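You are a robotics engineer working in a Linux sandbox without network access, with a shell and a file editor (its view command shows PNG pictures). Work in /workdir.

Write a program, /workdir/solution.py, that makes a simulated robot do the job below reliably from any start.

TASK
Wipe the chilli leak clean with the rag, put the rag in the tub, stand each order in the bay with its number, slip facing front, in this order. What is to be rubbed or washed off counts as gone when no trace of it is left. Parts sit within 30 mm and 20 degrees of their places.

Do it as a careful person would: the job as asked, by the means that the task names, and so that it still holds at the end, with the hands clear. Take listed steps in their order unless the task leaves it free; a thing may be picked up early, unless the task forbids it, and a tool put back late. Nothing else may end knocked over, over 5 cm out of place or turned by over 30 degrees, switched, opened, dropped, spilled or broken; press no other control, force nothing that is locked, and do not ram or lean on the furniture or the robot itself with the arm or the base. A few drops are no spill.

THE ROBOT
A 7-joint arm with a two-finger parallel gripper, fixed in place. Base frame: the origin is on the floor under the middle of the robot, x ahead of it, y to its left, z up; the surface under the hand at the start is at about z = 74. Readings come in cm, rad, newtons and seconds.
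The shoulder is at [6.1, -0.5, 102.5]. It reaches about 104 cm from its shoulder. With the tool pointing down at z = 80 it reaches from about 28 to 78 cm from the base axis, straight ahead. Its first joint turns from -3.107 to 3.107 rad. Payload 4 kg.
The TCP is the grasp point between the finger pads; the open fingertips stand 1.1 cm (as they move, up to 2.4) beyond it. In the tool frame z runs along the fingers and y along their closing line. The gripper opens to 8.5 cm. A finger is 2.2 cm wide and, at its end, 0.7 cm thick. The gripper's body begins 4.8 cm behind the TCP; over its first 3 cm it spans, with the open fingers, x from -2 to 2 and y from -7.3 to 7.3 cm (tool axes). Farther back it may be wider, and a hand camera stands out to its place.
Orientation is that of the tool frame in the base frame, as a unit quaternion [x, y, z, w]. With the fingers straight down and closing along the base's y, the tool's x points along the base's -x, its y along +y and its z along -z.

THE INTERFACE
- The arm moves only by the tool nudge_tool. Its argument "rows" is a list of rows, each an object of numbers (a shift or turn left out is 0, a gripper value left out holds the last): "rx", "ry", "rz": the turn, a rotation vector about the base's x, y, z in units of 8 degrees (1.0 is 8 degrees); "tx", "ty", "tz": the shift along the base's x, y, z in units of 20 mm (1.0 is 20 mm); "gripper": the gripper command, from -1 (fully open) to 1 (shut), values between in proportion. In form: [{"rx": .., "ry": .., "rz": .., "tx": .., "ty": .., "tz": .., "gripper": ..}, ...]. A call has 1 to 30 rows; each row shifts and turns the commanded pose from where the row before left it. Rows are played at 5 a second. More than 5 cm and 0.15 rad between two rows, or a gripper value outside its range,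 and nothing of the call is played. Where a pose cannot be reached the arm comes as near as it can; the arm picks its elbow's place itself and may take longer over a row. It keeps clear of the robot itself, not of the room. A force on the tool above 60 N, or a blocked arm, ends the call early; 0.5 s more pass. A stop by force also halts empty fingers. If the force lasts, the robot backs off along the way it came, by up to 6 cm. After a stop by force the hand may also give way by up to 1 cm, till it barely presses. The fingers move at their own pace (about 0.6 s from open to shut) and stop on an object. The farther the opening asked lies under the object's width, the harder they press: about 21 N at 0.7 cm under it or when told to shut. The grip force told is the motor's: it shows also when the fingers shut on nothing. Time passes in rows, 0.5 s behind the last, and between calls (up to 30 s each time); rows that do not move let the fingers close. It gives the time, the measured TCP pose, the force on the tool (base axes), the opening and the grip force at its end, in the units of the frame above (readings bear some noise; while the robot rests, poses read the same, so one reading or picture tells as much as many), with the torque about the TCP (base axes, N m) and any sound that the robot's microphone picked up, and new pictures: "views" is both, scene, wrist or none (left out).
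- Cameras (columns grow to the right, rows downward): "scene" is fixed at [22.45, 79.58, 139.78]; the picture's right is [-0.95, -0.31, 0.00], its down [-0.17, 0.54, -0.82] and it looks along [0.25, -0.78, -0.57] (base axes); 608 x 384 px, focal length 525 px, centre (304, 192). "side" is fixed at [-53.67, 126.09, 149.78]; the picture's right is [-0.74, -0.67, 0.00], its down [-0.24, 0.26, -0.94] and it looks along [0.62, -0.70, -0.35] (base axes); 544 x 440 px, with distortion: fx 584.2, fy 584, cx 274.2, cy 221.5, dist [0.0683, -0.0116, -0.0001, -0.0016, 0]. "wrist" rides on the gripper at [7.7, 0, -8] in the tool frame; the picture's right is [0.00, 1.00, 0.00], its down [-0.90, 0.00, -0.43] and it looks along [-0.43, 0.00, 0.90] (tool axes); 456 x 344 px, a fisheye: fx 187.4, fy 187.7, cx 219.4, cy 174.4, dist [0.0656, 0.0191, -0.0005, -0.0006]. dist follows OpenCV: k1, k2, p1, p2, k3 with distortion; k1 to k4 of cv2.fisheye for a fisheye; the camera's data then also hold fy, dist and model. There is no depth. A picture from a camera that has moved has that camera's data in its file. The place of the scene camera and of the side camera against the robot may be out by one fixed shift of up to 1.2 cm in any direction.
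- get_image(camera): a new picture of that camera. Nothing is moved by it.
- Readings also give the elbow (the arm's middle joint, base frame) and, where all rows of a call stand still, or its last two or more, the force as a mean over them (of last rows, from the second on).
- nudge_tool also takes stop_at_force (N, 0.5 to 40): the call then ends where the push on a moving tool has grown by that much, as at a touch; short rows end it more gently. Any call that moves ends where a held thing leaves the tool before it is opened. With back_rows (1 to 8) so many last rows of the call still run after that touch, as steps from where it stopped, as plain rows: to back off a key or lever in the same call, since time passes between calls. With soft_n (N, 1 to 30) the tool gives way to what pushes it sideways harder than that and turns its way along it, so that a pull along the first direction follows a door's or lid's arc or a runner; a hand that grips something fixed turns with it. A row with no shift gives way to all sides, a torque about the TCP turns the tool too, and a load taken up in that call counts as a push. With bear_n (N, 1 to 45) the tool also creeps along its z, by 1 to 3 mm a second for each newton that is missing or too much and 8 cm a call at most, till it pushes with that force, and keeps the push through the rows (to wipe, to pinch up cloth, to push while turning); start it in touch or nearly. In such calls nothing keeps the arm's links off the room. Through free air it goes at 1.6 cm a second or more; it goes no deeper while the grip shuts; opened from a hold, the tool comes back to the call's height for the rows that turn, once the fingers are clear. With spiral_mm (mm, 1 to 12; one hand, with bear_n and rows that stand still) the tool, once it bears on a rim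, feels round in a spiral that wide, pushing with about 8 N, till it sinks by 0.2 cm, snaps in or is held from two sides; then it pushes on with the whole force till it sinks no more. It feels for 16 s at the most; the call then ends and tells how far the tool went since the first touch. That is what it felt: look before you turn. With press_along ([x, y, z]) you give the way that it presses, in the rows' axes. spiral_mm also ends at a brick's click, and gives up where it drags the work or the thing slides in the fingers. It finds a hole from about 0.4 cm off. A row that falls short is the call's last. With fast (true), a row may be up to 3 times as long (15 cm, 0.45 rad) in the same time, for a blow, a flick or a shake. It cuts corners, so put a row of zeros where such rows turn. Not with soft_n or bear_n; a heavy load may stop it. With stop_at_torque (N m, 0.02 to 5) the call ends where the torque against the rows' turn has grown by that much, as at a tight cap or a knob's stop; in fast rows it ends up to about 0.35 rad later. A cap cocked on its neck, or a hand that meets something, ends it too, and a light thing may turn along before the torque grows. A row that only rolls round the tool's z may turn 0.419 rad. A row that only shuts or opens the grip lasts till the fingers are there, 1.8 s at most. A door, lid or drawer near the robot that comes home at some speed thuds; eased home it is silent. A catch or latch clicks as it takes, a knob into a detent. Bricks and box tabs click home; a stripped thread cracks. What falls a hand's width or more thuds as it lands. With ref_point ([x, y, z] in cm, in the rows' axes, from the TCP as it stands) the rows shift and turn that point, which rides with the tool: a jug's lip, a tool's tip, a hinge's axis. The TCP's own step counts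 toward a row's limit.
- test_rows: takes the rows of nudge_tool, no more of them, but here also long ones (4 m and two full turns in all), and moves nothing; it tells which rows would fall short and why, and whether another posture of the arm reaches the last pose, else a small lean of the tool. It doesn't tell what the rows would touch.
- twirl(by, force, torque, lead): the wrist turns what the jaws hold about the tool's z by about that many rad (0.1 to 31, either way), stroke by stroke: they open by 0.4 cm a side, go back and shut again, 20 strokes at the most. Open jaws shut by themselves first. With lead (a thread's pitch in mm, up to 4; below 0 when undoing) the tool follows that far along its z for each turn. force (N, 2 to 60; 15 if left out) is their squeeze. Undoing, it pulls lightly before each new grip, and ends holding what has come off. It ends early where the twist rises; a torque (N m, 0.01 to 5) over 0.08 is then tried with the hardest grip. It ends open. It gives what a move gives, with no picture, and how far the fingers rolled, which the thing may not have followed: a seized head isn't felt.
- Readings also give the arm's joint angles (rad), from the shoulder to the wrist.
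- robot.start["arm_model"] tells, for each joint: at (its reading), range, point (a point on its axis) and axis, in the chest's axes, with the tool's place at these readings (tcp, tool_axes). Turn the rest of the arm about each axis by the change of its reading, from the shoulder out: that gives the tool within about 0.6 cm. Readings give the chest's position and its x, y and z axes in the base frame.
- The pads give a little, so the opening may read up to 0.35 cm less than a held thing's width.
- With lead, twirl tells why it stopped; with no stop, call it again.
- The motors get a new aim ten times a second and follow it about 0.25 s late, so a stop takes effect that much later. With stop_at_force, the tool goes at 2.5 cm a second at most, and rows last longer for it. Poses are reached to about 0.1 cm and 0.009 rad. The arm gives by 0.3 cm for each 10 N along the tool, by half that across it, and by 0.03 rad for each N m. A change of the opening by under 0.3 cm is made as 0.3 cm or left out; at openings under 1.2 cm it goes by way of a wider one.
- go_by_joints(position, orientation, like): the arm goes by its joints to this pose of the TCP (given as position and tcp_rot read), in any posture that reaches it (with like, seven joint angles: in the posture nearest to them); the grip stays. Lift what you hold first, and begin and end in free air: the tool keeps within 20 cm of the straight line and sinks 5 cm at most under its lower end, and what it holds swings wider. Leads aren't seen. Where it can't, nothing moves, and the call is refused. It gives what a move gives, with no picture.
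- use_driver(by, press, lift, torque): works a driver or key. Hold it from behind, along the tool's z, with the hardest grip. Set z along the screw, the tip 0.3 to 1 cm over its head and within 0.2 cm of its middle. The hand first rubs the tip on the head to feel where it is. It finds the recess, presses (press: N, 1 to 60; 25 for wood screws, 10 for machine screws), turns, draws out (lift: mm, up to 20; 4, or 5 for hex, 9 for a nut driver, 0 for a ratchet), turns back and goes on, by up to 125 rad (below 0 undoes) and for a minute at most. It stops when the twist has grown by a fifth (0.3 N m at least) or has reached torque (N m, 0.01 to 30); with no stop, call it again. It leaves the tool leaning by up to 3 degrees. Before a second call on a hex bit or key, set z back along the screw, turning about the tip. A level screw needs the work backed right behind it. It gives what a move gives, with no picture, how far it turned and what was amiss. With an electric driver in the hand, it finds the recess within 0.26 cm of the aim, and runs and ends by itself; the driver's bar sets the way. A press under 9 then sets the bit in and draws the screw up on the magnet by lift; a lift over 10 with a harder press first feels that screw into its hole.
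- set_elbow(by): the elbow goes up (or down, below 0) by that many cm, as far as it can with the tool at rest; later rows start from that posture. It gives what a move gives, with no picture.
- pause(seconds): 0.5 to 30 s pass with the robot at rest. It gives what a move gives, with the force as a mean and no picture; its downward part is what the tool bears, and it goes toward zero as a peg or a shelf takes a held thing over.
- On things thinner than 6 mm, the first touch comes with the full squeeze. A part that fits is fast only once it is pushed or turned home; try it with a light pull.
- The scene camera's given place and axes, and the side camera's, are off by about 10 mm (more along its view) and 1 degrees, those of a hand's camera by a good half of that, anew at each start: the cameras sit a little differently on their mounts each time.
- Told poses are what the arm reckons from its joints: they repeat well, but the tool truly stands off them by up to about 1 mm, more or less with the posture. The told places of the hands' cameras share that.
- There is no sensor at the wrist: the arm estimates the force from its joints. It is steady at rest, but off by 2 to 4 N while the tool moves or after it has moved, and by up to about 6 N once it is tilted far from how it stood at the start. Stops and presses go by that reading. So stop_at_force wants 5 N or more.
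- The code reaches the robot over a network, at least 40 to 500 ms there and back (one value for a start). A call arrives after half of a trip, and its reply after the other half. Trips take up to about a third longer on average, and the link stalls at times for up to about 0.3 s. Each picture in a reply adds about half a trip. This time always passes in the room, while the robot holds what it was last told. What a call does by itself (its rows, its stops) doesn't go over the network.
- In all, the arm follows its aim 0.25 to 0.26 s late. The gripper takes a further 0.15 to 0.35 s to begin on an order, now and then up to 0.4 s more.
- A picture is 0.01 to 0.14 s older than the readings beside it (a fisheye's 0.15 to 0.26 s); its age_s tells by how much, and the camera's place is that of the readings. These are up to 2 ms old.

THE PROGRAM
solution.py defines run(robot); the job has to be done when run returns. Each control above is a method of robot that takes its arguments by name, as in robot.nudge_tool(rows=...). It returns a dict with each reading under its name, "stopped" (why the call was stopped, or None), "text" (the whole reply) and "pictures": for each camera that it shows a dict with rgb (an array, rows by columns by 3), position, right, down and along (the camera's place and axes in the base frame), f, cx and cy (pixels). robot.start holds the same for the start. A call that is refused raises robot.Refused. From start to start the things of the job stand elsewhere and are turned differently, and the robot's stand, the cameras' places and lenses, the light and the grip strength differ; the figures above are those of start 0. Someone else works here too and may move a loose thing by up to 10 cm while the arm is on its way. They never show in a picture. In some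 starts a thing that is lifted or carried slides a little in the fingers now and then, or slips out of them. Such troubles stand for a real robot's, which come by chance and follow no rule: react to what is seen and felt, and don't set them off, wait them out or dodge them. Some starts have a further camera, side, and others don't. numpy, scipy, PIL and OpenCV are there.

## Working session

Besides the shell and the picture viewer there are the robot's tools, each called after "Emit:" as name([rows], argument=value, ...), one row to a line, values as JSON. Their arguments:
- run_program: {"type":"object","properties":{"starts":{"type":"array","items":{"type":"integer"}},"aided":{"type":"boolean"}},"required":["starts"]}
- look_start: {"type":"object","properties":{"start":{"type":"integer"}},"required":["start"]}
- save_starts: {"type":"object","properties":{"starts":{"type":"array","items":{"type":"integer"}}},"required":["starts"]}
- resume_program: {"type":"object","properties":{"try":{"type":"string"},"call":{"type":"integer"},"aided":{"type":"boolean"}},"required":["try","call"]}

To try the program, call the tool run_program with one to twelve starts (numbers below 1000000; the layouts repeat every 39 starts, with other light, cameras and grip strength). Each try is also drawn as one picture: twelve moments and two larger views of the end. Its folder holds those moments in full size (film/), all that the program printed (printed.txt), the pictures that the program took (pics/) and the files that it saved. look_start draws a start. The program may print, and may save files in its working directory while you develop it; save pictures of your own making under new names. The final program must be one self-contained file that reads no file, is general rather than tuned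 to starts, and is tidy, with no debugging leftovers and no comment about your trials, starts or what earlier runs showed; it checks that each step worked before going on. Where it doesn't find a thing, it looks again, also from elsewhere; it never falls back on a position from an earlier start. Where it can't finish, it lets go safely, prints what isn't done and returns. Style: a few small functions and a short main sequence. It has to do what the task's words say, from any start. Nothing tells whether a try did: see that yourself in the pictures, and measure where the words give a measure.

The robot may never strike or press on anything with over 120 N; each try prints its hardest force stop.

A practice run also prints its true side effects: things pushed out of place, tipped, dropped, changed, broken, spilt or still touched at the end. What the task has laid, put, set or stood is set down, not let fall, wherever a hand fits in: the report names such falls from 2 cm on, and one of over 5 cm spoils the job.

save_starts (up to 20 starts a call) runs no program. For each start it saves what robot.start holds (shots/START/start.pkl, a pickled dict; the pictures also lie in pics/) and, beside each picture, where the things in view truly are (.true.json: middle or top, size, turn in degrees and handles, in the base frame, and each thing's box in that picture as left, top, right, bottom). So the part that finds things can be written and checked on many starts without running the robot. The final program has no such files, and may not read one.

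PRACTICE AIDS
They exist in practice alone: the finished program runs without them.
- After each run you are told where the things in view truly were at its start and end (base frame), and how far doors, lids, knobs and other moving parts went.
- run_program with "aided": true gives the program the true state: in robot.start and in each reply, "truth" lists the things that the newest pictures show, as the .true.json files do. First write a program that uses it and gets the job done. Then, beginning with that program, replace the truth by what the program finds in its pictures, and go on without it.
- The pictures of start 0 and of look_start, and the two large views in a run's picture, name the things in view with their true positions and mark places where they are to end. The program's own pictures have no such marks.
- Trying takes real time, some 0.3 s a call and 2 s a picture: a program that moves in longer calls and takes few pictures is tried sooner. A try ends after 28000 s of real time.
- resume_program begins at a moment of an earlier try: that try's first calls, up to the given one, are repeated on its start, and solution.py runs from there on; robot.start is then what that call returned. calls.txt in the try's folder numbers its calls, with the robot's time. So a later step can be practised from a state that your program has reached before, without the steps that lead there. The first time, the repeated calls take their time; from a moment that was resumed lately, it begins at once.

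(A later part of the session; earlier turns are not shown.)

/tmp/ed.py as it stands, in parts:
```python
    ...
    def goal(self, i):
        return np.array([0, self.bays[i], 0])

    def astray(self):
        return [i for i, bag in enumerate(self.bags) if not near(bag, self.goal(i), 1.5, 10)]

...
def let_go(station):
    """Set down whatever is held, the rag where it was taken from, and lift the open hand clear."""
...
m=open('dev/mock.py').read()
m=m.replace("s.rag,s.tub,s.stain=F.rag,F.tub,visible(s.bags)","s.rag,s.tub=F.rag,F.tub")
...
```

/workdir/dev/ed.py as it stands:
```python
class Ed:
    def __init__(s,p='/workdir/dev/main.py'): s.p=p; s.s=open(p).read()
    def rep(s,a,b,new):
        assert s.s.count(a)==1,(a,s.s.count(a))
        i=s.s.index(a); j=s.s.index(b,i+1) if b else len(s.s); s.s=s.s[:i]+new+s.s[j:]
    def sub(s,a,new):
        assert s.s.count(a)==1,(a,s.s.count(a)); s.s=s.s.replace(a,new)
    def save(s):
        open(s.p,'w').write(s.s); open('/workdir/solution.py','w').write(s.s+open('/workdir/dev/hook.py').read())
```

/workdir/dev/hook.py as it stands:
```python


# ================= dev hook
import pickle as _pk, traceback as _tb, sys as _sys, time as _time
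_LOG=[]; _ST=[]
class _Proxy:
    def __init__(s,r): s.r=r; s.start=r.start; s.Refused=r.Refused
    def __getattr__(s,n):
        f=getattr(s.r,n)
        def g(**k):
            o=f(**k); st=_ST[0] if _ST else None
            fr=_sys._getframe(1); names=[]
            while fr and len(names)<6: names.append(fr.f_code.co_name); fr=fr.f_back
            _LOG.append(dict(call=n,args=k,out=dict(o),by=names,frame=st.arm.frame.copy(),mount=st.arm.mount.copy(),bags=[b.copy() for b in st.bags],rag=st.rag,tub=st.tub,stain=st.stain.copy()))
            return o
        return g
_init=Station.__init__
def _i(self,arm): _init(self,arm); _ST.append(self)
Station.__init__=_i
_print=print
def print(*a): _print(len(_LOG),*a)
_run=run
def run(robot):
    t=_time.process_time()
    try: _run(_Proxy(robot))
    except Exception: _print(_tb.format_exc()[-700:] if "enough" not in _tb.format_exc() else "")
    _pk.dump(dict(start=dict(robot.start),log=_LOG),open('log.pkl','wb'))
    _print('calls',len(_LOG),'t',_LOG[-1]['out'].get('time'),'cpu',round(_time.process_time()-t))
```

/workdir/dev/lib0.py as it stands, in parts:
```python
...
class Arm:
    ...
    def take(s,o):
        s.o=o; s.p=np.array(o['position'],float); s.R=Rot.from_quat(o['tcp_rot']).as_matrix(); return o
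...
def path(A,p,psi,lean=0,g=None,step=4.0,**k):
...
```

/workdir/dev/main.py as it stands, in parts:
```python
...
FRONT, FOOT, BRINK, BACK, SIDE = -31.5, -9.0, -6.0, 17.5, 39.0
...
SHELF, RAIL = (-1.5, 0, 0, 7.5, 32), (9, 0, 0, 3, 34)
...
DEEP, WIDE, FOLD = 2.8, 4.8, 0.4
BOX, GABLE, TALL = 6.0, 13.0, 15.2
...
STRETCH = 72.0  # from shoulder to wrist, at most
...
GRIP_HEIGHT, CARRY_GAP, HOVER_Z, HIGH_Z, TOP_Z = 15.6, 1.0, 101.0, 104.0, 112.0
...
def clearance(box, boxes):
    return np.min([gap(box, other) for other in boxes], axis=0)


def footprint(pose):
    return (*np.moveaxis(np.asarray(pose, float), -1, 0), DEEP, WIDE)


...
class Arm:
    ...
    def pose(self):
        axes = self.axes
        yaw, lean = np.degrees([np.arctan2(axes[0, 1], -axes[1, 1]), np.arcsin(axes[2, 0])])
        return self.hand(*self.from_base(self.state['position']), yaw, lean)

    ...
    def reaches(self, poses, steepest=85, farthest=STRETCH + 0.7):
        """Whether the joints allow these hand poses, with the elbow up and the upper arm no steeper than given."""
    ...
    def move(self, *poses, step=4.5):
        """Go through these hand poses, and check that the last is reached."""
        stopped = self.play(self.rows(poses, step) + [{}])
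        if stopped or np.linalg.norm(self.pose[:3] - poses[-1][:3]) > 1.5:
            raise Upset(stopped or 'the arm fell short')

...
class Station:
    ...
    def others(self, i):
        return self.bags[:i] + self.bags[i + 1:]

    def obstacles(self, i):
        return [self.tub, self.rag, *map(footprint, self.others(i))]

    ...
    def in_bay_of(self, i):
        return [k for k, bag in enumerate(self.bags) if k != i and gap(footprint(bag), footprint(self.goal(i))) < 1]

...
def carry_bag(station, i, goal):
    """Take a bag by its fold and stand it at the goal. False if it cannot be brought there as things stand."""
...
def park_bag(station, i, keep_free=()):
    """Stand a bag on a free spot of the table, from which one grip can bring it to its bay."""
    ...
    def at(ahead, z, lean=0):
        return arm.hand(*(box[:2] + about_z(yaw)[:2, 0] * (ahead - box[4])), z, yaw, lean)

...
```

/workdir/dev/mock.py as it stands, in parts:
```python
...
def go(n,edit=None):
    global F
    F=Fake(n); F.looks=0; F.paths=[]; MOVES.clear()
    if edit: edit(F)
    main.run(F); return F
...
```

```bash
cd /workdir; python - <<'EOF'
import sys; sys.path.insert(0,'dev')
from ed import Ed
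e=Ed()
e.sub("    arm.move(at(6, arm.pose[2] + 6, -60), at(6, HIGH_Z), step=1)\n","    arm.move(at(2, HIGH_Z), step=1)\n")
e.sub('''    cost = 1 + np.interp(over_table, [1, 2.5], [1.5, 0]) * ~over_shelf + 5 * over_slope + 2 * (2.5 - room).clip(0) ** 3
    cost += 50 * ~station.arm.reaches(hands, 100, STRETCH + 2)
''','''    crowded = clearance(((FRONT + FOOT) / 2, hands[..., 1], 0, 9, WIDE + 1), station.obstacles(i)) < 0
    cost = 1 + np.interp(over_table, [1, 2.5], [1.5, 0]) * ~over_shelf + 2 * (2.5 - room).clip(0) ** 3
    cost += over_slope * (5 + 15 * crowded) + 50 * ~station.arm.reaches(hands, 100, STRETCH + 2)
''')
e.sub('''    """Hand poses that carry a bag round the others, low and over level ground wherever that can be."""''',
'''    """Hand poses that carry a bag low and round the others. Over the slope, where a slip would tip it,
    the way is short and has free table in front of it."""''')
e.sub('''0.3 * abs(spots[:, 1] - station.tub[1]) + abs(spots[:, 2]) / 10''','''0.5 * abs(spots[:, 1] - beyond_lane) + abs(spots[:, 2]) / 10''')
e.sub('''    room = clearance(footprint(spots), [SHELF, *keep_free, *station.obstacles(i)])
''','''    room = clearance(footprint(spots), [SHELF, *keep_free, *station.obstacles(i)])
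    beyond_lane = station.tub[1] - np.copysign(30, station.tub[1])  # the way past the tub is filled last
''')
e.sub('''        i = min(strayed or in_way, key=lambda i: abs(station.bags[i][1] - needed[-1][1]))
''','''        i = min(strayed or in_way, key=lambda i: i if len(station.stain) else abs(station.bags[i][1]))
''')
e.sub('''    return [np.r_[take[:2], path[0, 2], take[3:]], *path[2:-2:2], np.r_[leave[:2], path[-1, 2], leave[3:]]]
''','''    return [np.r_[take[:2], path[0, 2], take[3:]], *path[2:-2:2], np.r_[leave[:2], path[-1, 2], leave[3:]]]
''')
e.save()
EOF
cat > dev/band.py <<'EOF'
import sys; sys.path.insert(0,'dev')
import mock; from mock import *
tot=[]
for n in range(39):
    F=go(n); b=l=c=0; r=9
    for p,bags,i in F.paths:
        q=np.concatenate([np.linspace(a,c,10,endpoint=False) for a,c in zip(p[:-1],p[1:])]); m=(q[:,0]>-8.7)&(q[:,0]<-5); b+=m.sum()/10; l+=len(p)
        o=list(map(footprint,bags[:i]+bags[i+1:]))
        if m.any(): c+=(np.minimum(clearance((-20,q[m,1],0,9,4.8),o+[F.tub]),clearance((-27,q[m,1],0,8.5,6.5),o))<0).sum()/10
        r=min(r,clearance((p[:,0],p[:,1],p[:,3]+90,DEEP,WIDE),o).min())
    tot.append((len(F.paths),b,c,l,r,F.t))
    if n<2 or 'X' in MOVES or '!!' in ''.join(MOVES): 
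        print(n,[m.split(' ')[0]+'!'*('!!' in m) for m in MOVES])
    if n==1:
        for p,b,i in F.paths: print(11+i,' '.join('%.0f,%.0f'%tuple(q[:2]) for q in p))
tot=np.array(tot); print(tot.mean(0),tot.max(0),tot.min(0))
EOF
python dev/band.py
```

```text
0 ['14>(-25,8.0)', '11>(-17,8.0)', '15>(-25,-3.5)', '12>(-25,20.0)', '15>(0,-25.0)', '14>(0,-12.5)', '13>(0,0.0)', '12>(0,12.5)', '11>(0,25.0)']
1 ['14>(-25,8.0)', '11>(-17,8.0)', '15>(-25,-3.5)', '12>(0,12.5)', '15>(0,-25.0)', '14>(0,-12.5)', '13>(0,0.0)', '11>(0,25.0)']
14 0,-2 -2,-2 -4,-2 -6,-2 -8,-2 -10,-2 -12,-2 -14,-2 -16,-2 -17,-1 -18,0 -18,1 -20,3 -22,5 -25,8
11 -1,-11 -2,-10 -2,-8 -2,-6 -2,-4 -4,-3 -6,-3 -8,-3 -10,-3 -12,-1 -14,1 -15,3 -15,5 -17,8
15 0,9 -0,7 -0,5 -2,3 -2,1 -2,-1 -3,-3 -5,-3 -7,-3 -9,-3 -11,-4 -13,-4 -15,-4 -17,-4 -19,-4 -21,-4 -23,-4 -25,-4
12 -4,-23 -2,-22 -2,-20 -2,-18 -2,-16 -2,-14 -2,-12 -2,-10 -2,-8 -2,-6 -2,-4 -2,-2 -2,0 -2,2 -2,4 -2,6 -2,8 -1,10 0,12
15 -25,-4 -23,-4 -21,-4 -19,-4 -17,-4 -15,-4 -13,-4 -11,-4 -9,-4 -7,-4 -5,-4 -3,-4 -2,-6 -2,-8 -2,-10 -2,-12 -2,-14 -2,-16 -2,-18 -2,-20 -2,-22 0,-25
14 -25,8 -25,6 -25,4 -25,2 -25,0 -25,-2 -24,-4 -22,-4 -20,-4 -18,-4 -16,-4 -14,-4 -12,-4 -10,-4 -8,-4 -6,-4 -4,-4 -2,-5 -2,-7 -2,-9 -1,-11 0,-12
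13 0,24 -2,25 -4,25 -6,25 -8,25 -10,25 -12,25 -14,25 -16,25 -18,24 -20,23 -22,22 -24,20 -25,18 -25,16 -25,14 -25,12 -25,10 -25,8 -25,6 -25,4 -25,2 -25,0 -25,-2 -24,-4 -22,-4 -20,-4 -18,-4 -16,-4 -14,-4 -12,-4 -10,-4 -8,-3 -6,-2 -4,-1 -2,-0 0,0
11 -17,8 -17,10 -17,12 -15,14 -15,16 -15,18 -15,20 -15,22 -13,24 -11,25 -9,25 -7,25 -5,25 -3,25 0,25
Looking again: there is no room to stand order 12 aside
Looking again: there is no room to stand order 12 aside
Looking again: there is no room to stand order 12 aside
Looking again: there is no room to stand order 12 aside
Looking again: there is no room to stand order 12 aside
Looking again: there is no room to stand order 12 aside
Looking again: there is no room to stand order 12 aside
Looking again: there is no room to stand order 12 aside
Looking again: there is no room to stand order 12 aside
Looking again: there is no room to stand order 12 aside
Looking again: there is no room to stand order 12 aside
Looking again: there is no room to stand order 12 aside
Looking again: there is no room to stand order 12 aside
Looking again: there is no room to stand order 12 aside
Not done: standing the orders in their bays
33 ['14>(-25,8.0)', '11>(-17,8.0)', '15>(-25,-3.5)', 'X', 'X', 'X', 'X', 'X', 'X', 'X', 'X', 'X', 'X', 'X', 'X', 'X', 'X', 'X', 'X', 'X', 'X', 'X', 'X', 'X', 'X', 'X', 'X', 'X', 'X', 'X', 'X', 'X', 'X', 'X', 'X', 'X', 'X', 'X', 'X', 'X', 'X', 'X', 'X', 'X', 'X', 'X', 'X', 'X', 'X', 'X', 'X', 'X', 'X', 'X', 'X', 'X', 'X', 'X', 'X', 'X', 'X', 'X', 'X', 'X', 'X', 'X', 'X', 'X', 'X', 'X', 'X', 'X', 'X', 'X', 'X', 'X', 'X', 'X', 'X', 'X', 'X', 'X', 'X', 'X', 'X', 'X', 'X', 'X', 'X', 'X', 'X', 'X', 'X', 'X', 'X', 'X', 'X', 'X', 'X', 'X', 'X', 'X', 'X', 'X', 'X', 'X', 'X', 'X', 'X', 'X', 'X', 'X', 'X', 'X', 'X', 'X', 'X', 'X',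 'X', 'X', 'X', 'X', 'X', 'X', 'X', 'X', 'X', 'X', 'X', 'X', 'X', 'X', 'X', 'X', 'X', 'X', 'X', 'X', 'X', 'X', 'X', 'X', 'X']
[  7.9  14.6   5.5 162.4   1.4 354.5] [  9.   15.2   5.7 172.    1.9 499.4] [  3.    5.6   3.8  49.    0.9 335. ]
```

```bash
cd /workdir; python - <<'EOF'
import sys; sys.path.insert(0,'dev')
import mock; from mock import *
main.ROUNDS=1
oc=main.cheapest_path
def cp(cost,s,g):
    c=oc(cost,s,g); f=sys._getframe(1).f_locals
    if f['i']==1 and len(MOVES)<6: print(f['take'],f['leave'],f['room'][s],f['room'][g],' '.join('%d,%d,%d:%.1f'%(h[0],h[1],h[3],r) for h,r in zip(f['hands'][c],f['room'][c]) if r<1.2))
    return c
main.cheapest_path=cp
F=go(33); print(F.bags)
EOF
```

```text
[ -0.9 -27.2  93.3 -15.    0. ] [-25.   20.   89.6  90.    0. ] 1.6388627075254139 2.4000000000000004 -10,17,89:1.1 -11,18,89:0.4
[ -0.9 -27.2  93.3 -15.    0. ] [-25.   22.5  89.6  90.    0. ] 1.6388627075254139 4.3999999999999995 -10,17,90:1.1 -11,18,90:0.4
[ -0.9 -27.2  93.3 -15.    0. ] [-23.   19.5  89.6  90.    0. ] 1.6388627075254139 1.4000000000000004 -10,17,90:1.1 -11,18,90:0.4
Looking again: there is no room to stand order 12 aside
Not done: standing the orders in their bays
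[array([ -1.3, -15.2, -44. ]), array([  -0.9,  -27.2, -105. ]), array([-3.4, 23. , 32. ]), array([-0.4, -2.2, 63. ]), array([ 0. ,  9.3, 11. ])]
```

```bash
cd /workdir; python - <<'EOF'
import sys; sys.path.insert(0,'dev')
from ed import Ed
e=Ed()
e.sub("+ 2 * (2.5 - room).clip(0) ** 3\n","+ 2 * (2.5 - room).clip(0) ** 3 + 500 * (room < 0.5)\n")
e.sub('''    crowded = clearance(((FRONT + FOOT) / 2, hands[..., 1], 0, 9, WIDE + 1), station.obstacles(i)) < 0
''','''    lane = clearance(((FRONT + FOOT) / 2, hands[..., 1], 0, TALL / 2, WIDE), station.obstacles(i))
''')
e.sub("over_slope * (5 + 15 * crowded)","over_slope * np.interp(lane, [0, 2.5], [20, 5])")
e.sub("map(footprint, standing)) < -1:","map(footprint, standing)) < -1.5:")
e.rep('''        blocking = station.in_bay_of(astray[0])''','def let_go(','''        chain = astray[:1]  # the next bag, the one in its bay, and the one in that one's bay
        for _ in range(2):
            chain += station.in_bay_of(chain[-1])[:1]
        ready = [i for i in chain[-1:] + astray[1:] if len(chain) < 3 and not station.in_bay_of(i)]
        if not any(carry_bag(station, i, station.goal(i)) for i in ready):
            park_bag(station, chain[-1])


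''')
e.save()
EOF
sed -i 's/if n==1:/if n==33:/; s/(-27,q\[m,1\],0,8.5,6.5)/(-27,q[m,1],0,8.5,6)/' dev/band.py; python dev/band.py
```

```text
0 ['14>(-25,8.0)', '11>(-17,8.0)', '15>(-25,-3.5)', '13>(-25,20.0)', '12>(0,12.5)', '15>(0,-25.0)', '14>(0,-12.5)', '13>(0,0.0)', '11>(0,25.0)']
1 ['14>(-25,8.0)', '11>(-17,8.0)', '15>(-25,-3.5)', '12>(0,12.5)', '15>(0,-25.0)', '14>(0,-12.5)', '13>(0,0.0)', '11>(0,25.0)']
14 -0,-2 -2,-2 -4,-2 -6,-2 -8,-2 -10,-2 -12,-2 -14,-2 -16,-2 -17,0 -19,2 -21,4 -23,6 -25,8
11 -1,-15 -2,-13 -2,-11 -2,-9 -2,-7 -2,-5 -4,-4 -6,-4 -8,-4 -10,-4 -12,-2 -14,0 -15,2 -15,4 -15,6 -17,8
15 0,9 -1,7 -1,5 -1,3 -1,1 -1,-1 -2,-3 -4,-4 -6,-4 -8,-4 -10,-4 -12,-4 -14,-4 -16,-4 -18,-4 -20,-4 -22,-4 -25,-4
13 -3,23 -5,23 -7,23 -9,23 -11,23 -13,23 -15,23 -17,23 -19,22 -21,21 -23,21 -25,20
12 -1,-27 -2,-25 -2,-23 -2,-21 -2,-19 -2,-17 -2,-15 -2,-13 -2,-11 -2,-9 -2,-7 -2,-5 -2,-3 -2,-1 -2,1 -2,3 -2,5 -2,7 -2,9 0,12
15 -25,-4 -23,-4 -21,-4 -19,-4 -17,-4 -15,-4 -13,-4 -11,-4 -9,-4 -7,-4 -5,-4 -3,-4 -2,-6 -2,-8 -2,-10 -2,-12 -2,-14 -2,-16 -2,-18 -2,-20 -2,-22 0,-25
14 -25,8 -25,6 -25,4 -25,2 -25,0 -25,-2 -24,-4 -22,-4 -20,-4 -18,-4 -16,-4 -14,-4 -12,-4 -10,-4 -8,-4 -6,-4 -4,-4 -2,-5 -2,-7 -2,-9 -1,-11 0,-12
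13 -25,20 -25,18 -25,16 -25,14 -25,12 -25,10 -25,8 -25,6 -25,4 -25,2 -25,0 -25,-2 -24,-4 -22,-4 -20,-4 -18,-4 -16,-4 -14,-4 -12,-4 -10,-3 -8,-3 -6,-1 -4,-1 -2,-0 0,0
11 -17,8 -17,10 -17,12 -15,14 -15,16 -15,18 -15,20 -15,22 -13,24 -11,25 -9,25 -7,25 -5,25 -3,25 0,25
[  8.1  14.8   1.2 165.5   1.6 351.5] [  9.   15.1   1.8 172.    1.9 373.4] [  8.   14.6   0.  161.    1.  335. ]
```

```bash
cd /workdir; wc -l dev/main.py; cat dev/main.py | sed -n 1,480p
```

```text
946 dev/main.py
"""Wipe the chilli leak, put the rag in the tub, and stand each order bag in its bay.

Lengths are in cm and angles in degrees. Places are in the station's frame: its origin lies under
the middle bay, x runs to the wall and y to the left.
A bag's pose is (x, y, yaw), with yaw 0 when its slip faces front.
A box is (x, y, yaw, half depth, half width), seen from above.
A hand pose is (x, y, z, yaw, lean): yaw is where the camera side points, and lean lifts that side.
"""
import contextlib
import itertools

import cv2
import numpy as np
from scipy import ndimage, optimize, sparse
from scipy.spatial.transform import Rotation

# The station.
TABLE_Z, SHELF_Z = 74.0, 77.7
FRONT, FOOT, BRINK, BACK, SIDE = -31.5, -9.0, -6.0, 17.5, 39.0
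BAY_Y = 25 - 12.5 * np.arange(5)
SHELF, RAIL = (-1.5, 0, 0, 7.5, 32), (9, 0, 0, 3, 34)

# A bag: half its base and fold, and the heights of its box, gable and fold.
DEEP, WIDE, FOLD = 2.8, 4.8, 0.4
BOX, GABLE, TALL = 6.0, 13.0, 15.2

# The arm, and the heights at which it works.
SHOULDER, UPPER_ARM, FOREARM, WRIST = np.array([6.0, 0.0, 102.5]), 42.1, 31.4, 31.0
STRETCH = 72.0  # from shoulder to wrist, at most
OPEN, AJAR, SHUT = -1.0, -0.2, 1.0
GRIP_HEIGHT, CARRY_GAP, HOVER_Z, HIGH_Z, TOP_Z = 15.6, 1.0, 101.0, 104.0, 112.0

ROUNDS = 14  # how often the job is taken up again after an upset
FIRST_NUMBER = 11
PRINT = """
....++++..++++.. ...+++...+++++.. ...+++..++++++.. ..++#+...++##++. ...+#+.++#####+.
..++###+++###+.. .++##+..+#####+. .++##+.+######+. .+###+...+####+. .+###+.+######+.
..+####++####+.. ++###+.+##+++##+ +####+++##++###+ ++###+...+####+. .+###+.+##++++..
..++###++++##+.. .++##+++##+.+##+ .++##++++++.+##+ ..+##+..+##+##+. .++##+.+##+++...
....+##+..+##+.. ..+##++++++.+##+ ..+##+.....+###+ ..+##+..+#++##+. ..+##+.+######+.
....+##+..+##+.. ..+##+.....++##+ ..+##+....+###+. ..+##+..+#++##+. ..+##+.+###+###+
....+##+..+##+.. ..+##+.....+##+. ..+##+....+###+. ..+##+.+#+++##+. ..+##+..+++.+##+
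....+##+..+##+.. ..+##+....+##+.. ..+##+.....+###+ ..+##+++#+.+##+. ..+##+......+##+
....+##+..+##+.. ..+##+...+##+... ..+##+++++..+##+ ..+##+++#+++##++ ..+##+++++..+##+
....+##+..+##+.. ..+##+..+##+.... ..+##+++##+.+##+ ..+##++########+ ..+##+++##+.+##+
....+##+..+##+.. ..+##+.+###++++. ..+##+++##++###+ ..+##++++++####+ ..+##+++##++###+
....+##+..+##+.. ..+##+++######++ ..+##+.+######+. ..+##+.....+##+. ..+##+++######+.
....++++..++++.. ..++++.+++++++++ ..++++..++##++.. ...+++.....++++. ...+++..++++++..
"""
GLYPHS = np.float32([['#+.'.index(c) for c in word] for word in PRINT.split()]).reshape(13, 5, 16).swapaxes(0, 1)


class Upset(Exception):
    """Something is not as expected, so the station has to be looked over again."""


# ---------------------------------------------------------------- geometry

def wrap(angle):
    return (angle + 180) % 360 - 180


def about_z(angle):
    c, s = np.cos(np.radians(angle)), np.sin(np.radians(angle))
    return np.array([[c, -s, 0], [s, c, 0], [0, 0, 1]])


def lattice(*ranges):
    """All points of a grid, with their coordinates along the last axis."""
    return np.stack(np.broadcast_arrays(*np.meshgrid(*ranges, indexing='ij')), -1).astype(float)


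def plane(xs, ys, z):
    return lattice(xs, ys, [z])[:, :, 0]


def ground(x):
    return np.where(np.asarray(x) > (FOOT + BRINK) / 2, SHELF_Z, TABLE_Z)


def gap(a, b):
    """Clearance between two boxes, below 0 where they overlap. Their entries may be arrays."""
    widest = -np.inf
    for p, q in ((a, b), (b, a)):
        for turn, half in ((0, p[3]), (90, p[4])):
            axis, skew = np.radians(p[2] + turn), np.radians(p[2] + turn - q[2])
            apart = abs((q[0] - p[0]) * np.cos(axis) + (q[1] - p[1]) * np.sin(axis))
            widest = np.maximum(widest, apart - half - q[3] * abs(np.cos(skew)) - q[4] * abs(np.sin(skew)))
    return widest


def clearance(box, boxes):
    return np.min([gap(box, other) for other in boxes], axis=0)


def footprint(pose):
    return (*np.moveaxis(np.asarray(pose, float), -1, 0), DEEP, WIDE)


def near(a, b, apart, turned):
    return np.hypot(*(a - b)[:2]) < apart and abs(wrap(a[2] - b[2])) < turned


def tool_axes(yaw, lean):
    a, b = np.broadcast_arrays(np.radians(yaw), np.radians(lean))
    x = np.stack([np.cos(a) * np.cos(b), np.sin(a) * np.cos(b), np.sin(b)], -1)
    z = np.stack([np.cos(a) * np.sin(b), np.sin(a) * np.sin(b), -np.cos(b)], -1)
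    return np.stack([x, np.cross(z, x), z], -1)


# ---------------------------------------------------------------- pictures

class View:
    """A picture of the wrist camera: its colour measures, and the camera's place in the station."""

    def __init__(self, picture, frame, mount, rag_held=False):
        self.picture = picture
        self.place(frame, mount)
        smooth = cv2.GaussianBlur(picture['rgb'].astype(np.float32), (0, 0), 0.7) + 4
        self.grey = smooth[..., 1]
        r, g, b = np.moveaxis(np.log(smooth), -1, 0)
        lit = smooth.max(-1) > 0.3 * np.percentile(smooth, 75)
        self.warmth = np.where(lit, r - b - np.median((r - b)[lit]), np.nan)
        self.known = lit & (np.arange(len(lit)) < picture['cy'] + 48)[:, None]  # the fingers show below
        if rag_held:
            blobs = ndimage.label(cv2.dilate(np.uint8(self.warmth > 0.6), np.ones((29, 29))))[0]
            self.known &= (blobs == 0) | ~np.isin(blobs, blobs[int(picture['cy']) + 48])
        redness = r - g + 0.45 * (b - g)  # the same for grey, beige and orange
        self.redness = np.where(self.known, redness - np.median(redness[self.known]), np.nan)
        self.pink = np.nan_to_num(np.clip((self.redness - 0.085) / 0.04, -1, 1))

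    def place(self, frame, mount):
        """frame: the station's x, y and heading. mount: the camera's shift and turn off its told place."""
        axes = np.array([self.picture[name] for name in ('right', 'down', 'along')])
        self.eye = (self.picture['position'] + mount[:3] @ axes - [*frame[:2], 0]) @ about_z(frame[2])
        self.axes = Rotation.from_rotvec(mount[3:], degrees=True).as_matrix() @ axes @ about_z(frame[2])

    def project(self, points):
        lens, ray = self.picture, (points - self.eye) @ self.axes.T
        off_axis = np.hypot(ray[..., :1], ray[..., 1:2]) + 1e-9
        angle = np.minimum(np.arctan2(off_axis, ray[..., 2:]), 1.6)
        radius = angle * np.polyval([*lens['dist'][::-1], 1], angle ** 2)
        return ray[..., :2] / off_axis * radius * [lens['f'], lens['fy']] + [lens['cx'], lens['cy']]

    def shows(self, point):
        """Whether a point lies well within the part of the picture above the fingers."""
        return np.linalg.norm((self.project(point) - [self.picture['cx'], self.picture['cy'] - 55]) / [180, 95]) < 1

    def sample(self, image, points):
        """The image's values at these points of the station; nan outside the picture."""
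        pixels = self.project(points).astype(np.float32).reshape(len(points), -1, 2)
        values = cv2.remap(image.astype(np.float32), pixels, None, cv2.INTER_LINEAR, borderValue=np.nan)
        return values.reshape(points.shape[:-1])


def consensus(maps):
    """Mean over the views that see a place, drawn toward 0 where few do."""
    return np.nansum(maps, axis=0) / (np.isfinite(maps).sum(0) + 0.5)


# ---------------------------------------------------------------- the station

def rough_frame(views):
    """How well a beige table round a bluish shelf matches at best, and the frame at which it does."""
    cells = plane(np.arange(-30, 150), np.arange(-130, 130), TABLE_Z)
    beige = consensus([np.clip(view.sample(view.warmth, cells) / 0.1 - 1, -1, 1) for view in views])
    matches = []
    for heading in range(-90, 91, 3):
        x, y, _ = np.moveaxis(plane(np.arange(-60, 61), np.arange(-60, 61), 0) @ about_z(heading), -1, 0)
        outside = np.max([FRONT - x, x - BACK, abs(y) - SIDE], axis=0)
        shelf = (x > FOOT) & (abs(y) < SHELF[4])
        pattern = np.select([shelf & (x < -4), shelf & (x < 12), outside < 0, outside < 7], [-1.0, 0, 1, -1])
        score = cv2.filter2D(beige, -1, pattern / abs(pattern).sum(), borderType=cv2.BORDER_CONSTANT)
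        matches.append((score.max(), (*cells.reshape(-1, 3)[score.argmax(), :2], heading)))
    return max(matches)


def sight_edges(view, reach):
    """Rays to the table's edges and the bay lines, with the points and normals that they belong to."""
    edges = [((x, y, TABLE_Z), (n, 0, 0), False) for x, n in ((FRONT, 1), (FOOT, -1), (BACK, -1)) for y in range(-30, 31, 3)]
    edges += [((x, n * SIDE, TABLE_Z), (0, -n, 0), False) for n in (1, -1) for x in range(-28, 15, 3)]
    edges += [((x, y, SHELF_Z), (0, 1, 0), True) for y in (BAY_Y[1:] + BAY_Y[:-1]) / 2 for x in (-4.5, -1.5, 1.5, 4.5)]
    points, normals, is_line = map(np.array, zip(*edges))
    shifts = np.arange(-reach - 1, reach + 1.05, 0.1)
    strips = lattice(shifts, np.linspace(-1.2, 1.2, 7)) @ np.stack([normals, np.cross(normals, [0, 0, 1])], 1)[:, None]
    profiles = view.sample(view.warmth.clip(-0.45, 0.45), points[:, None, None] + strips).mean(-1)
    windows, t = np.lib.stride_tricks.sliding_window_view(profiles, 21, axis=1), np.linspace(-1, 1, 21)
    step, line = t * np.exp(-2 * t * t), np.exp(-8 * t * t).mean() - np.exp(-8 * t * t)
    response = np.where(is_line[:, None], windows @ line / line.clip(0).sum(), windows @ step / step.clip(0).sum())
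    rays = (points + shifts[10 + response.argmax(1), None] * normals - view.eye) @ view.axes.T
    seen = np.nan_to_num(response.max(1)) > 0.07
    return rays[seen], points[seen], normals[seen]


def calibrate(views, frame):
    """The station's frame and the camera's mount that lay the edges where the views show them."""
    def misses(guess, sightings):
        result = [guess[3:] / 2]
        for view, (rays, points, normals) in zip(views, sightings):
            view.place(guess[:3], guess[3:])
            rays, spans = rays @ view.axes, points - view.eye
            off = ((rays * spans[:, 2:] / rays[:, 2:] - spans) * normals).sum(1)
            result.append(off * 40 / np.linalg.norm(spans, axis=1))
        return np.concatenate(result)

    guess = np.r_[frame, np.zeros(6)]
    for reach in (5, 3, 1.5, 1):
        for view in views:
            view.place(guess[:3], guess[3:])
        sightings = [sight_edges(view, reach) for view in views]
        guess = optimize.least_squares(misses, guess, args=(sightings,), loss='cauchy', f_scale=reach / 5).x
    if (abs(misses(guess, sightings)) < 0.3).sum() < 25 * len(views):
        raise Upset('the edges of the station were not found')
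    return guess[:3], guess[3:]


# ---------------------------------------------------------------- the bags

def outline(corners):
    return np.linspace(corners, np.roll(corners, -1, axis=0), 4, endpoint=False).reshape(-1, 3)


def ring(depth, z):
    return outline([(depth, WIDE, z), (depth, -WIDE, z), (-depth, -WIDE, z), (-depth, WIDE, z)])


def on_slant(*places):
    """Points at (y, z) on the slanting face that bears the slip."""
    return np.array([(-np.interp(z, [BOX, GABLE], [DEEP, FOLD]), y, z) for y, z in places])


BODY = np.vstack([ring(DEEP, 0), ring(DEEP, BOX), ring(FOLD, GABLE)])
BAND = np.vstack([ring(FOLD, GABLE), ring(FOLD, TALL)])
SLIP = outline(on_slant((4.6, BOX), (-0.2, BOX), (-0.2, GABLE), (4.6, GABLE)))
SLIP_NORMAL = np.array([BOX - GABLE, 0, DEEP - FOLD]) / np.hypot(GABLE - BOX, DEEP - FOLD)
NUMBER = on_slant((2.2, 8.3), (0.45, 8.3), (2.2, 10.0))  # its middle, right side and top
PINK, WHITE = 1, 2


def on_bag(pose, points):
    return points @ about_z(pose[2]).T + [pose[0], pose[1], ground(pose[0])]


def facing(view, pose):
    """Cosine of the angle under which the view sees a bag's slip."""
    ray = view.eye - on_bag(pose, NUMBER[0])
    return about_z(pose[2]) @ SLIP_NORMAL @ ray / np.linalg.norm(ray)


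def distance(view, pose):
    return np.linalg.norm(view.eye[:2] - pose[:2])


def draw(view, poses):
    """What the view would show of bags at these poses: PINK paper, WHITE slips and 0 elsewhere."""
    canvas = np.zeros(view.pink.shape, np.uint8)
    for pose in sorted(poses, key=lambda pose: -distance(view, pose)):
        for part, ink in [(BODY, PINK), (BAND, PINK)] + [(SLIP, WHITE)] * int(facing(view, pose) > 0):
            cv2.fillConvexPoly(canvas, cv2.convexHull(np.int32(view.project(on_bag(pose, part)) * 16)), ink, shift=4)
    return canvas


def agreement(views, pose, others=()):
    """From 1 where a bag's visible paper all looks pink to -1 where none does, and that paper's pixel count."""
    total = count = 0
    for view in views:
        hidden = draw(view, [other for other in others if distance(view, other) < distance(view, pose)])
        paper = (draw(view, [pose]) == PINK) & (hidden == 0) & view.known
        total, count = total + view.pink[paper].sum(), count + paper.sum()
    return total / (count + 1), count


def fit_bag(views, pose, others):
    """The pose near the given one that explains the most pink, and how much it explains."""
    gains = []
    for view in views:
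        before = draw(view, [other for other in others if distance(view, other) < distance(view, pose)])
        behind = draw(view, [other for other in others if distance(view, other) >= distance(view, pose)]) == PINK
        gains.append((view.pink * (before == 0) * ~behind, -view.pink * (before == 0) * behind))

    def loss(guess):
        canvases = [draw(view, [guess]) for view in views]
        return -sum(pink[canvas == PINK].sum() + white[canvas == WHITE].sum() for canvas, (pink, white) in zip(canvases, gains))

    simplex = pose + np.array([[-0.3, -0.3, -3], [0.7, 0, 0], [0, 0.7, 0], [0, 0, 7]])
    best = optimize.minimize(loss, pose, method='Nelder-Mead', options=dict(initial_simplex=simplex, xatol=0.1, fatol=np.inf))
    return best.x, -best.fun


def likely_folds(views):
    """Poses at which the views agree on a dark red line at the height of a bag's fold."""
    cells = plane(np.arange(FRONT - 4, 12, 0.5), np.arange(-SIDE - 3, SIDE + 3, 0.5), 0)
    cells[..., 2] = ground(cells[..., 0]) + TALL - 0.8
    redness = consensus([view.sample(view.redness, cells).clip(0, 0.5) - 0.25 for view in views])
    yaws, scores, span = range(0, 180, 6), [], np.arange(-8, 8.1, 0.5)
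    for yaw in yaws:
        x, y, _ = abs(np.moveaxis(plane(span, span, 0) @ about_z(yaw), -1, 0))
        line, around = (x < 0.5) & (y < WIDE), (x < 2.5) & (y < WIDE + 2)
        scores.append(cv2.filter2D(redness, -1, line / line.sum() - 0.5 * around / around.sum()))
    scores, poses = np.array(scores), []
    for _ in range(3 * len(BAY_Y)):
        k, i, j = np.unravel_index(scores.argmax(), scores.shape)
        facings = [np.array([*cells[i, j, :2], yaws[k] - turn]) for turn in (0, 180)]
        poses.append(max(facings, key=lambda pose: agreement(views, pose)[0]))
        scores[:, np.linalg.norm(cells[..., :2] - cells[i, j, :2], axis=-1) < 4] = -1
    return poses


def find_bags(views, known):
    """The poses of the bags that stand upright. Where bags were last seen is tried along with the rest."""
    options = likely_folds(views) + known
    scores = np.array([agreement(views, pose)[0] for pose in options])
    clash = np.array([gap(footprint(pose), footprint(options)) < -1.5 for pose in options])
    sets = np.array(list(itertools.combinations(range(len(options)), len(BAY_Y))))
    bags = [options[k] for k in sets[np.argmax(scores[sets].sum(1) - clash[sets[:, None], sets[..., None]].sum((1, 2)))]]
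    for turns, i in itertools.product(([0], [0, 180]), range(len(bags))):
        fits = [fit_bag(views, bags[i] + [0, 0, turn], bags[:i] + bags[i + 1:]) for turn in turns]
        bags[i] = max(fits, key=lambda fit: fit[1])[0]
    return [bag for i, bag in enumerate(bags) if agreement(views, bag, bags[:i] + bags[i + 1:])[0] > 0.5]


def likeness(view, middle, right, top):
    """How well each number matches the print that has its middle, right side and top at these points."""
    glyphs = [cv2.GaussianBlur(cv2.resize(np.pad(g, 1, constant_values=2), None, fx=2, fy=2), (0, 0), 1.3) for g in GLYPHS]
    v, u = np.moveaxis(lattice(np.arange(-24, 25) / 13, np.arange(-26, 27) / 16), -1, 0)[..., None]
    best = np.zeros(len(glyphs))
    for stretch, slant in itertools.product((0.9, 1, 1.1), (-0.1, 0, 0.1)):
        patch = np.nan_to_num(view.sample(view.grey, middle + (u + slant * v) * (right - middle) - stretch * v * (top - middle)))
        best = np.maximum(best, [cv2.matchTemplate(patch, glyph, cv2.TM_CCOEFF_NORMED).max() for glyph in glyphs])
    return best


def clear_reading(readings, least):
    """The best of these readings, if it matches at least so well; else all zeros."""
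    return max([reading for reading in readings if reading.max() > least], key=max, default=np.zeros(len(GLYPHS)))


def read_slip(views, pose):
    return clear_reading([likeness(view, *on_bag(pose, NUMBER)) for view in views if facing(view, pose) > 0.2], 0.85)


def read_bays(views):
    """Each number's bay. Where labels are hidden or blurred, the numbers are taken to rise from the left."""
    label = np.array([[-7.7, 0, 75.6], [-7.7, -1.3, 75.6], [-6.98, 0, 76.49]])
    readings = np.array([clear_reading([likeness(view, *(label + [0, y, 0])) for view in views], 0.8) for y in BAY_Y])
    return BAY_Y[optimize.linear_sum_assignment(readings.T + 0.05 * np.eye(len(BAY_Y)), maximize=True)[1]]


# ---------------------------------------------------------------- rag, tub and leak

def orange(view):
    return (view.warmth > 0.9) & (view.redness < 0.3)


def teal(view):
    return (view.warmth < -0.15) & (view.redness < -0.09)


def pink(view):
    return (view.pink > 0) & ~orange(view)


def past_bags(view, bags, image, cells):
    """The image's values at the cells that the view sees past the bags; nan at the others."""
    free = view.known & (cv2.dilate(draw(view, bags), np.ones((9, 9))) == 0)
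    return view.sample(np.where(free, image, np.nan), cells)


def find_patch(views, bags, colour):
    """The places of the larger patches of a colour, at about the height of the rag's top and the tub's rim."""
    cells = plane(np.arange(FRONT - 4, BACK, 0.5), np.arange(-SIDE - 4, SIDE + 4, 0.5), SHELF_Z - 0.5)
    patches = ndimage.label(consensus([past_bags(view, bags, colour(view), cells) for view in views]) > 0.5)[0]
    sizes = np.bincount(patches.ravel(), weights=patches.ravel() > 0)
    return cells[sizes[patches] > sizes.max() / 8][:, :2]


def box_round(patch):
    """The box round a patch, with its yaw across its long side."""
    (x, y), (a, b), yaw = cv2.minAreaRect(np.float32(patch))
    return x, y, yaw + 90 * (a > b), min(a, b) / 2, max(a, b) / 2


def find_box(views, bags, colour):
    patch = find_patch(views, bags, colour)
    if len(patch) < 100:
        raise Upset(f'the {THINGS[colour]} was not seen')
    return box_round(patch)


def find_fallen(views, bags):
    """If a bag lies on the table: the box round it, and the poses of the bags that stand."""
    for standing in itertools.combinations(bags, len(BAY_Y) - 1):
        patch = find_patch(views, standing, pink)
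        patch = patch[(patch[:, 0] < FOOT) & (abs(patch[:, 1]) < SIDE)]
        if len(patch) > 450:
            box = box_round(patch)
            if abs(box[3] - WIDE) < 2 and -0.5 < box[4] - TALL / 2 < 2:
                return box, standing


def find_stain(views, bags):
    """The places on the shelf that look both redder and warmer than the rest of it."""
    cells = plane(np.arange(BRINK, 5, 0.2), np.arange(-31, 31, 0.2), SHELF_Z)
    maps = np.array([[past_bags(view, bags, image, cells) for image in (view.redness, view.warmth)] for view in views])
    tint = (maps - np.nanmedian(maps, axis=(2, 3), keepdims=True)).min(1)
    return cells[ndimage.binary_opening(consensus(tint.clip(0, 0.15)) > 0.035, np.ones((2, 2)))][:, :2]


THINGS = {orange: 'rag', teal: 'tub'}


# ---------------------------------------------------------------- the arm

class Arm:
    """The robot, commanded in the station's frame."""

    def __init__(self, robot):
        self.robot, self.state = robot, robot.start
        self.frame, self.mount = np.zeros(3), np.zeros(6)

    def from_base(self, point):
        return (np.asarray(point) - [*self.frame[:2], 0]) @ about_z(self.frame[2])

    def bearing(self, point):
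        x, y, _ = np.moveaxis(np.asarray(point)[..., :3] - self.from_base(SHOULDER), -1, 0)
        return np.degrees(np.arctan2(y, x))

    def hand(self, x, y, z, yaw, lean=0):
        """A hand pose, with its yaw counted so that the last joint need not pass its limit."""
        out = self.bearing([x, y, z])
        return np.array([x, y, z, out + wrap(yaw - out), lean], float)

    @property
    def axes(self):
        return about_z(-self.frame[2]) @ Rotation.from_quat(self.state['tcp_rot']).as_matrix()

    @property
    def pose(self):
        axes = self.axes
        yaw, lean = np.degrees([np.arctan2(axes[0, 1], -axes[1, 1]), np.arcsin(axes[2, 0])])
        return self.hand(*self.from_base(self.state['position']), yaw, lean)

    @property
    def holding(self):
        return self.state['finger_force'] > 5 and 0.3 < self.state['grip_width'] < 6

    def reaches(self, poses, steepest=85, farthest=STRETCH + 0.7):
        """Whether the joints allow these hand poses, with the elbow up and the upper arm no steeper than given."""
        axes = tool_axes(poses[..., 3], poses[..., 4])
        wrist = poses[..., :3] - WRIST * axes[..., 2] - self.from_base(SHOULDER)
        span, out = np.linalg.norm(wrist, axis=-1), np.arctan2(wrist[..., 1], wrist[..., 0])
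        upper, fore = (np.arcsin(wrist[..., 2] / span) + sign * np.arccos(np.clip((a * a + span * span - b * b) / (2 * a * span), -1, 1))
                       for sign, a, b in ((1, UPPER_ARM, FOREARM), (-1, FOREARM, UPPER_ARM)))
        forearm = np.stack([np.cos(out) * np.cos(fore), np.sin(out) * np.cos(fore), np.sin(fore)], -1)
        x, y, z = np.einsum('...i,...ij->j...', forearm, axes)
        bend, roll = np.degrees(np.arccos(z)), np.degrees(np.arctan2(y, x))
        return ((span > 30) & (span < farthest) & (np.degrees(upper) < steepest) & (bend > 22) & (bend < 110)
                & (abs(roll) < 145) & (abs(poses[..., 3] - self.bearing(poses)) < 150))

    def play(self, rows, **options):
        """Play the rows, and tell why they were stopped, if they were."""
        for i in range(0, len(rows), 30):
            self.state = self.robot.nudge_tool(rows=rows[i:i + 30], **options)
            if self.state['stopped']:
                return self.state['stopped']

    def axes_at(self, pose):
        """The tool's axes at a hand pose, tipped outward as far as the arm would else be overstretched."""
        axes, out = tool_axes(*pose[3:]), pose[:3] - self.from_base(SHOULDER)
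        far, hinge = np.linalg.norm(out), np.cross(axes[:, 2], out)
        allowed = np.arccos(np.clip((far ** 2 + WRIST ** 2 - STRETCH ** 2) / (2 * WRIST * far), -1, 1))
        tip = max(np.arccos(axes[:, 2] @ out / far) - allowed, 0)
        return Rotation.from_rotvec(tip * hinge / np.linalg.norm(hinge)).as_matrix() @ axes

    def rows(self, poses, step):
        rows, last, axes, to_base = [], self.pose, self.axes, about_z(self.frame[2])
        for goal in poses:
            count = 1 + int(max(np.linalg.norm((goal - last)[:3]) / step, np.linalg.norm((goal - last)[3:]) / 7))
            for pose in np.linspace(last, goal, count + 1)[1:]:
                turn = Rotation.from_matrix(self.axes_at(pose) @ axes.T).as_rotvec(degrees=True)
```

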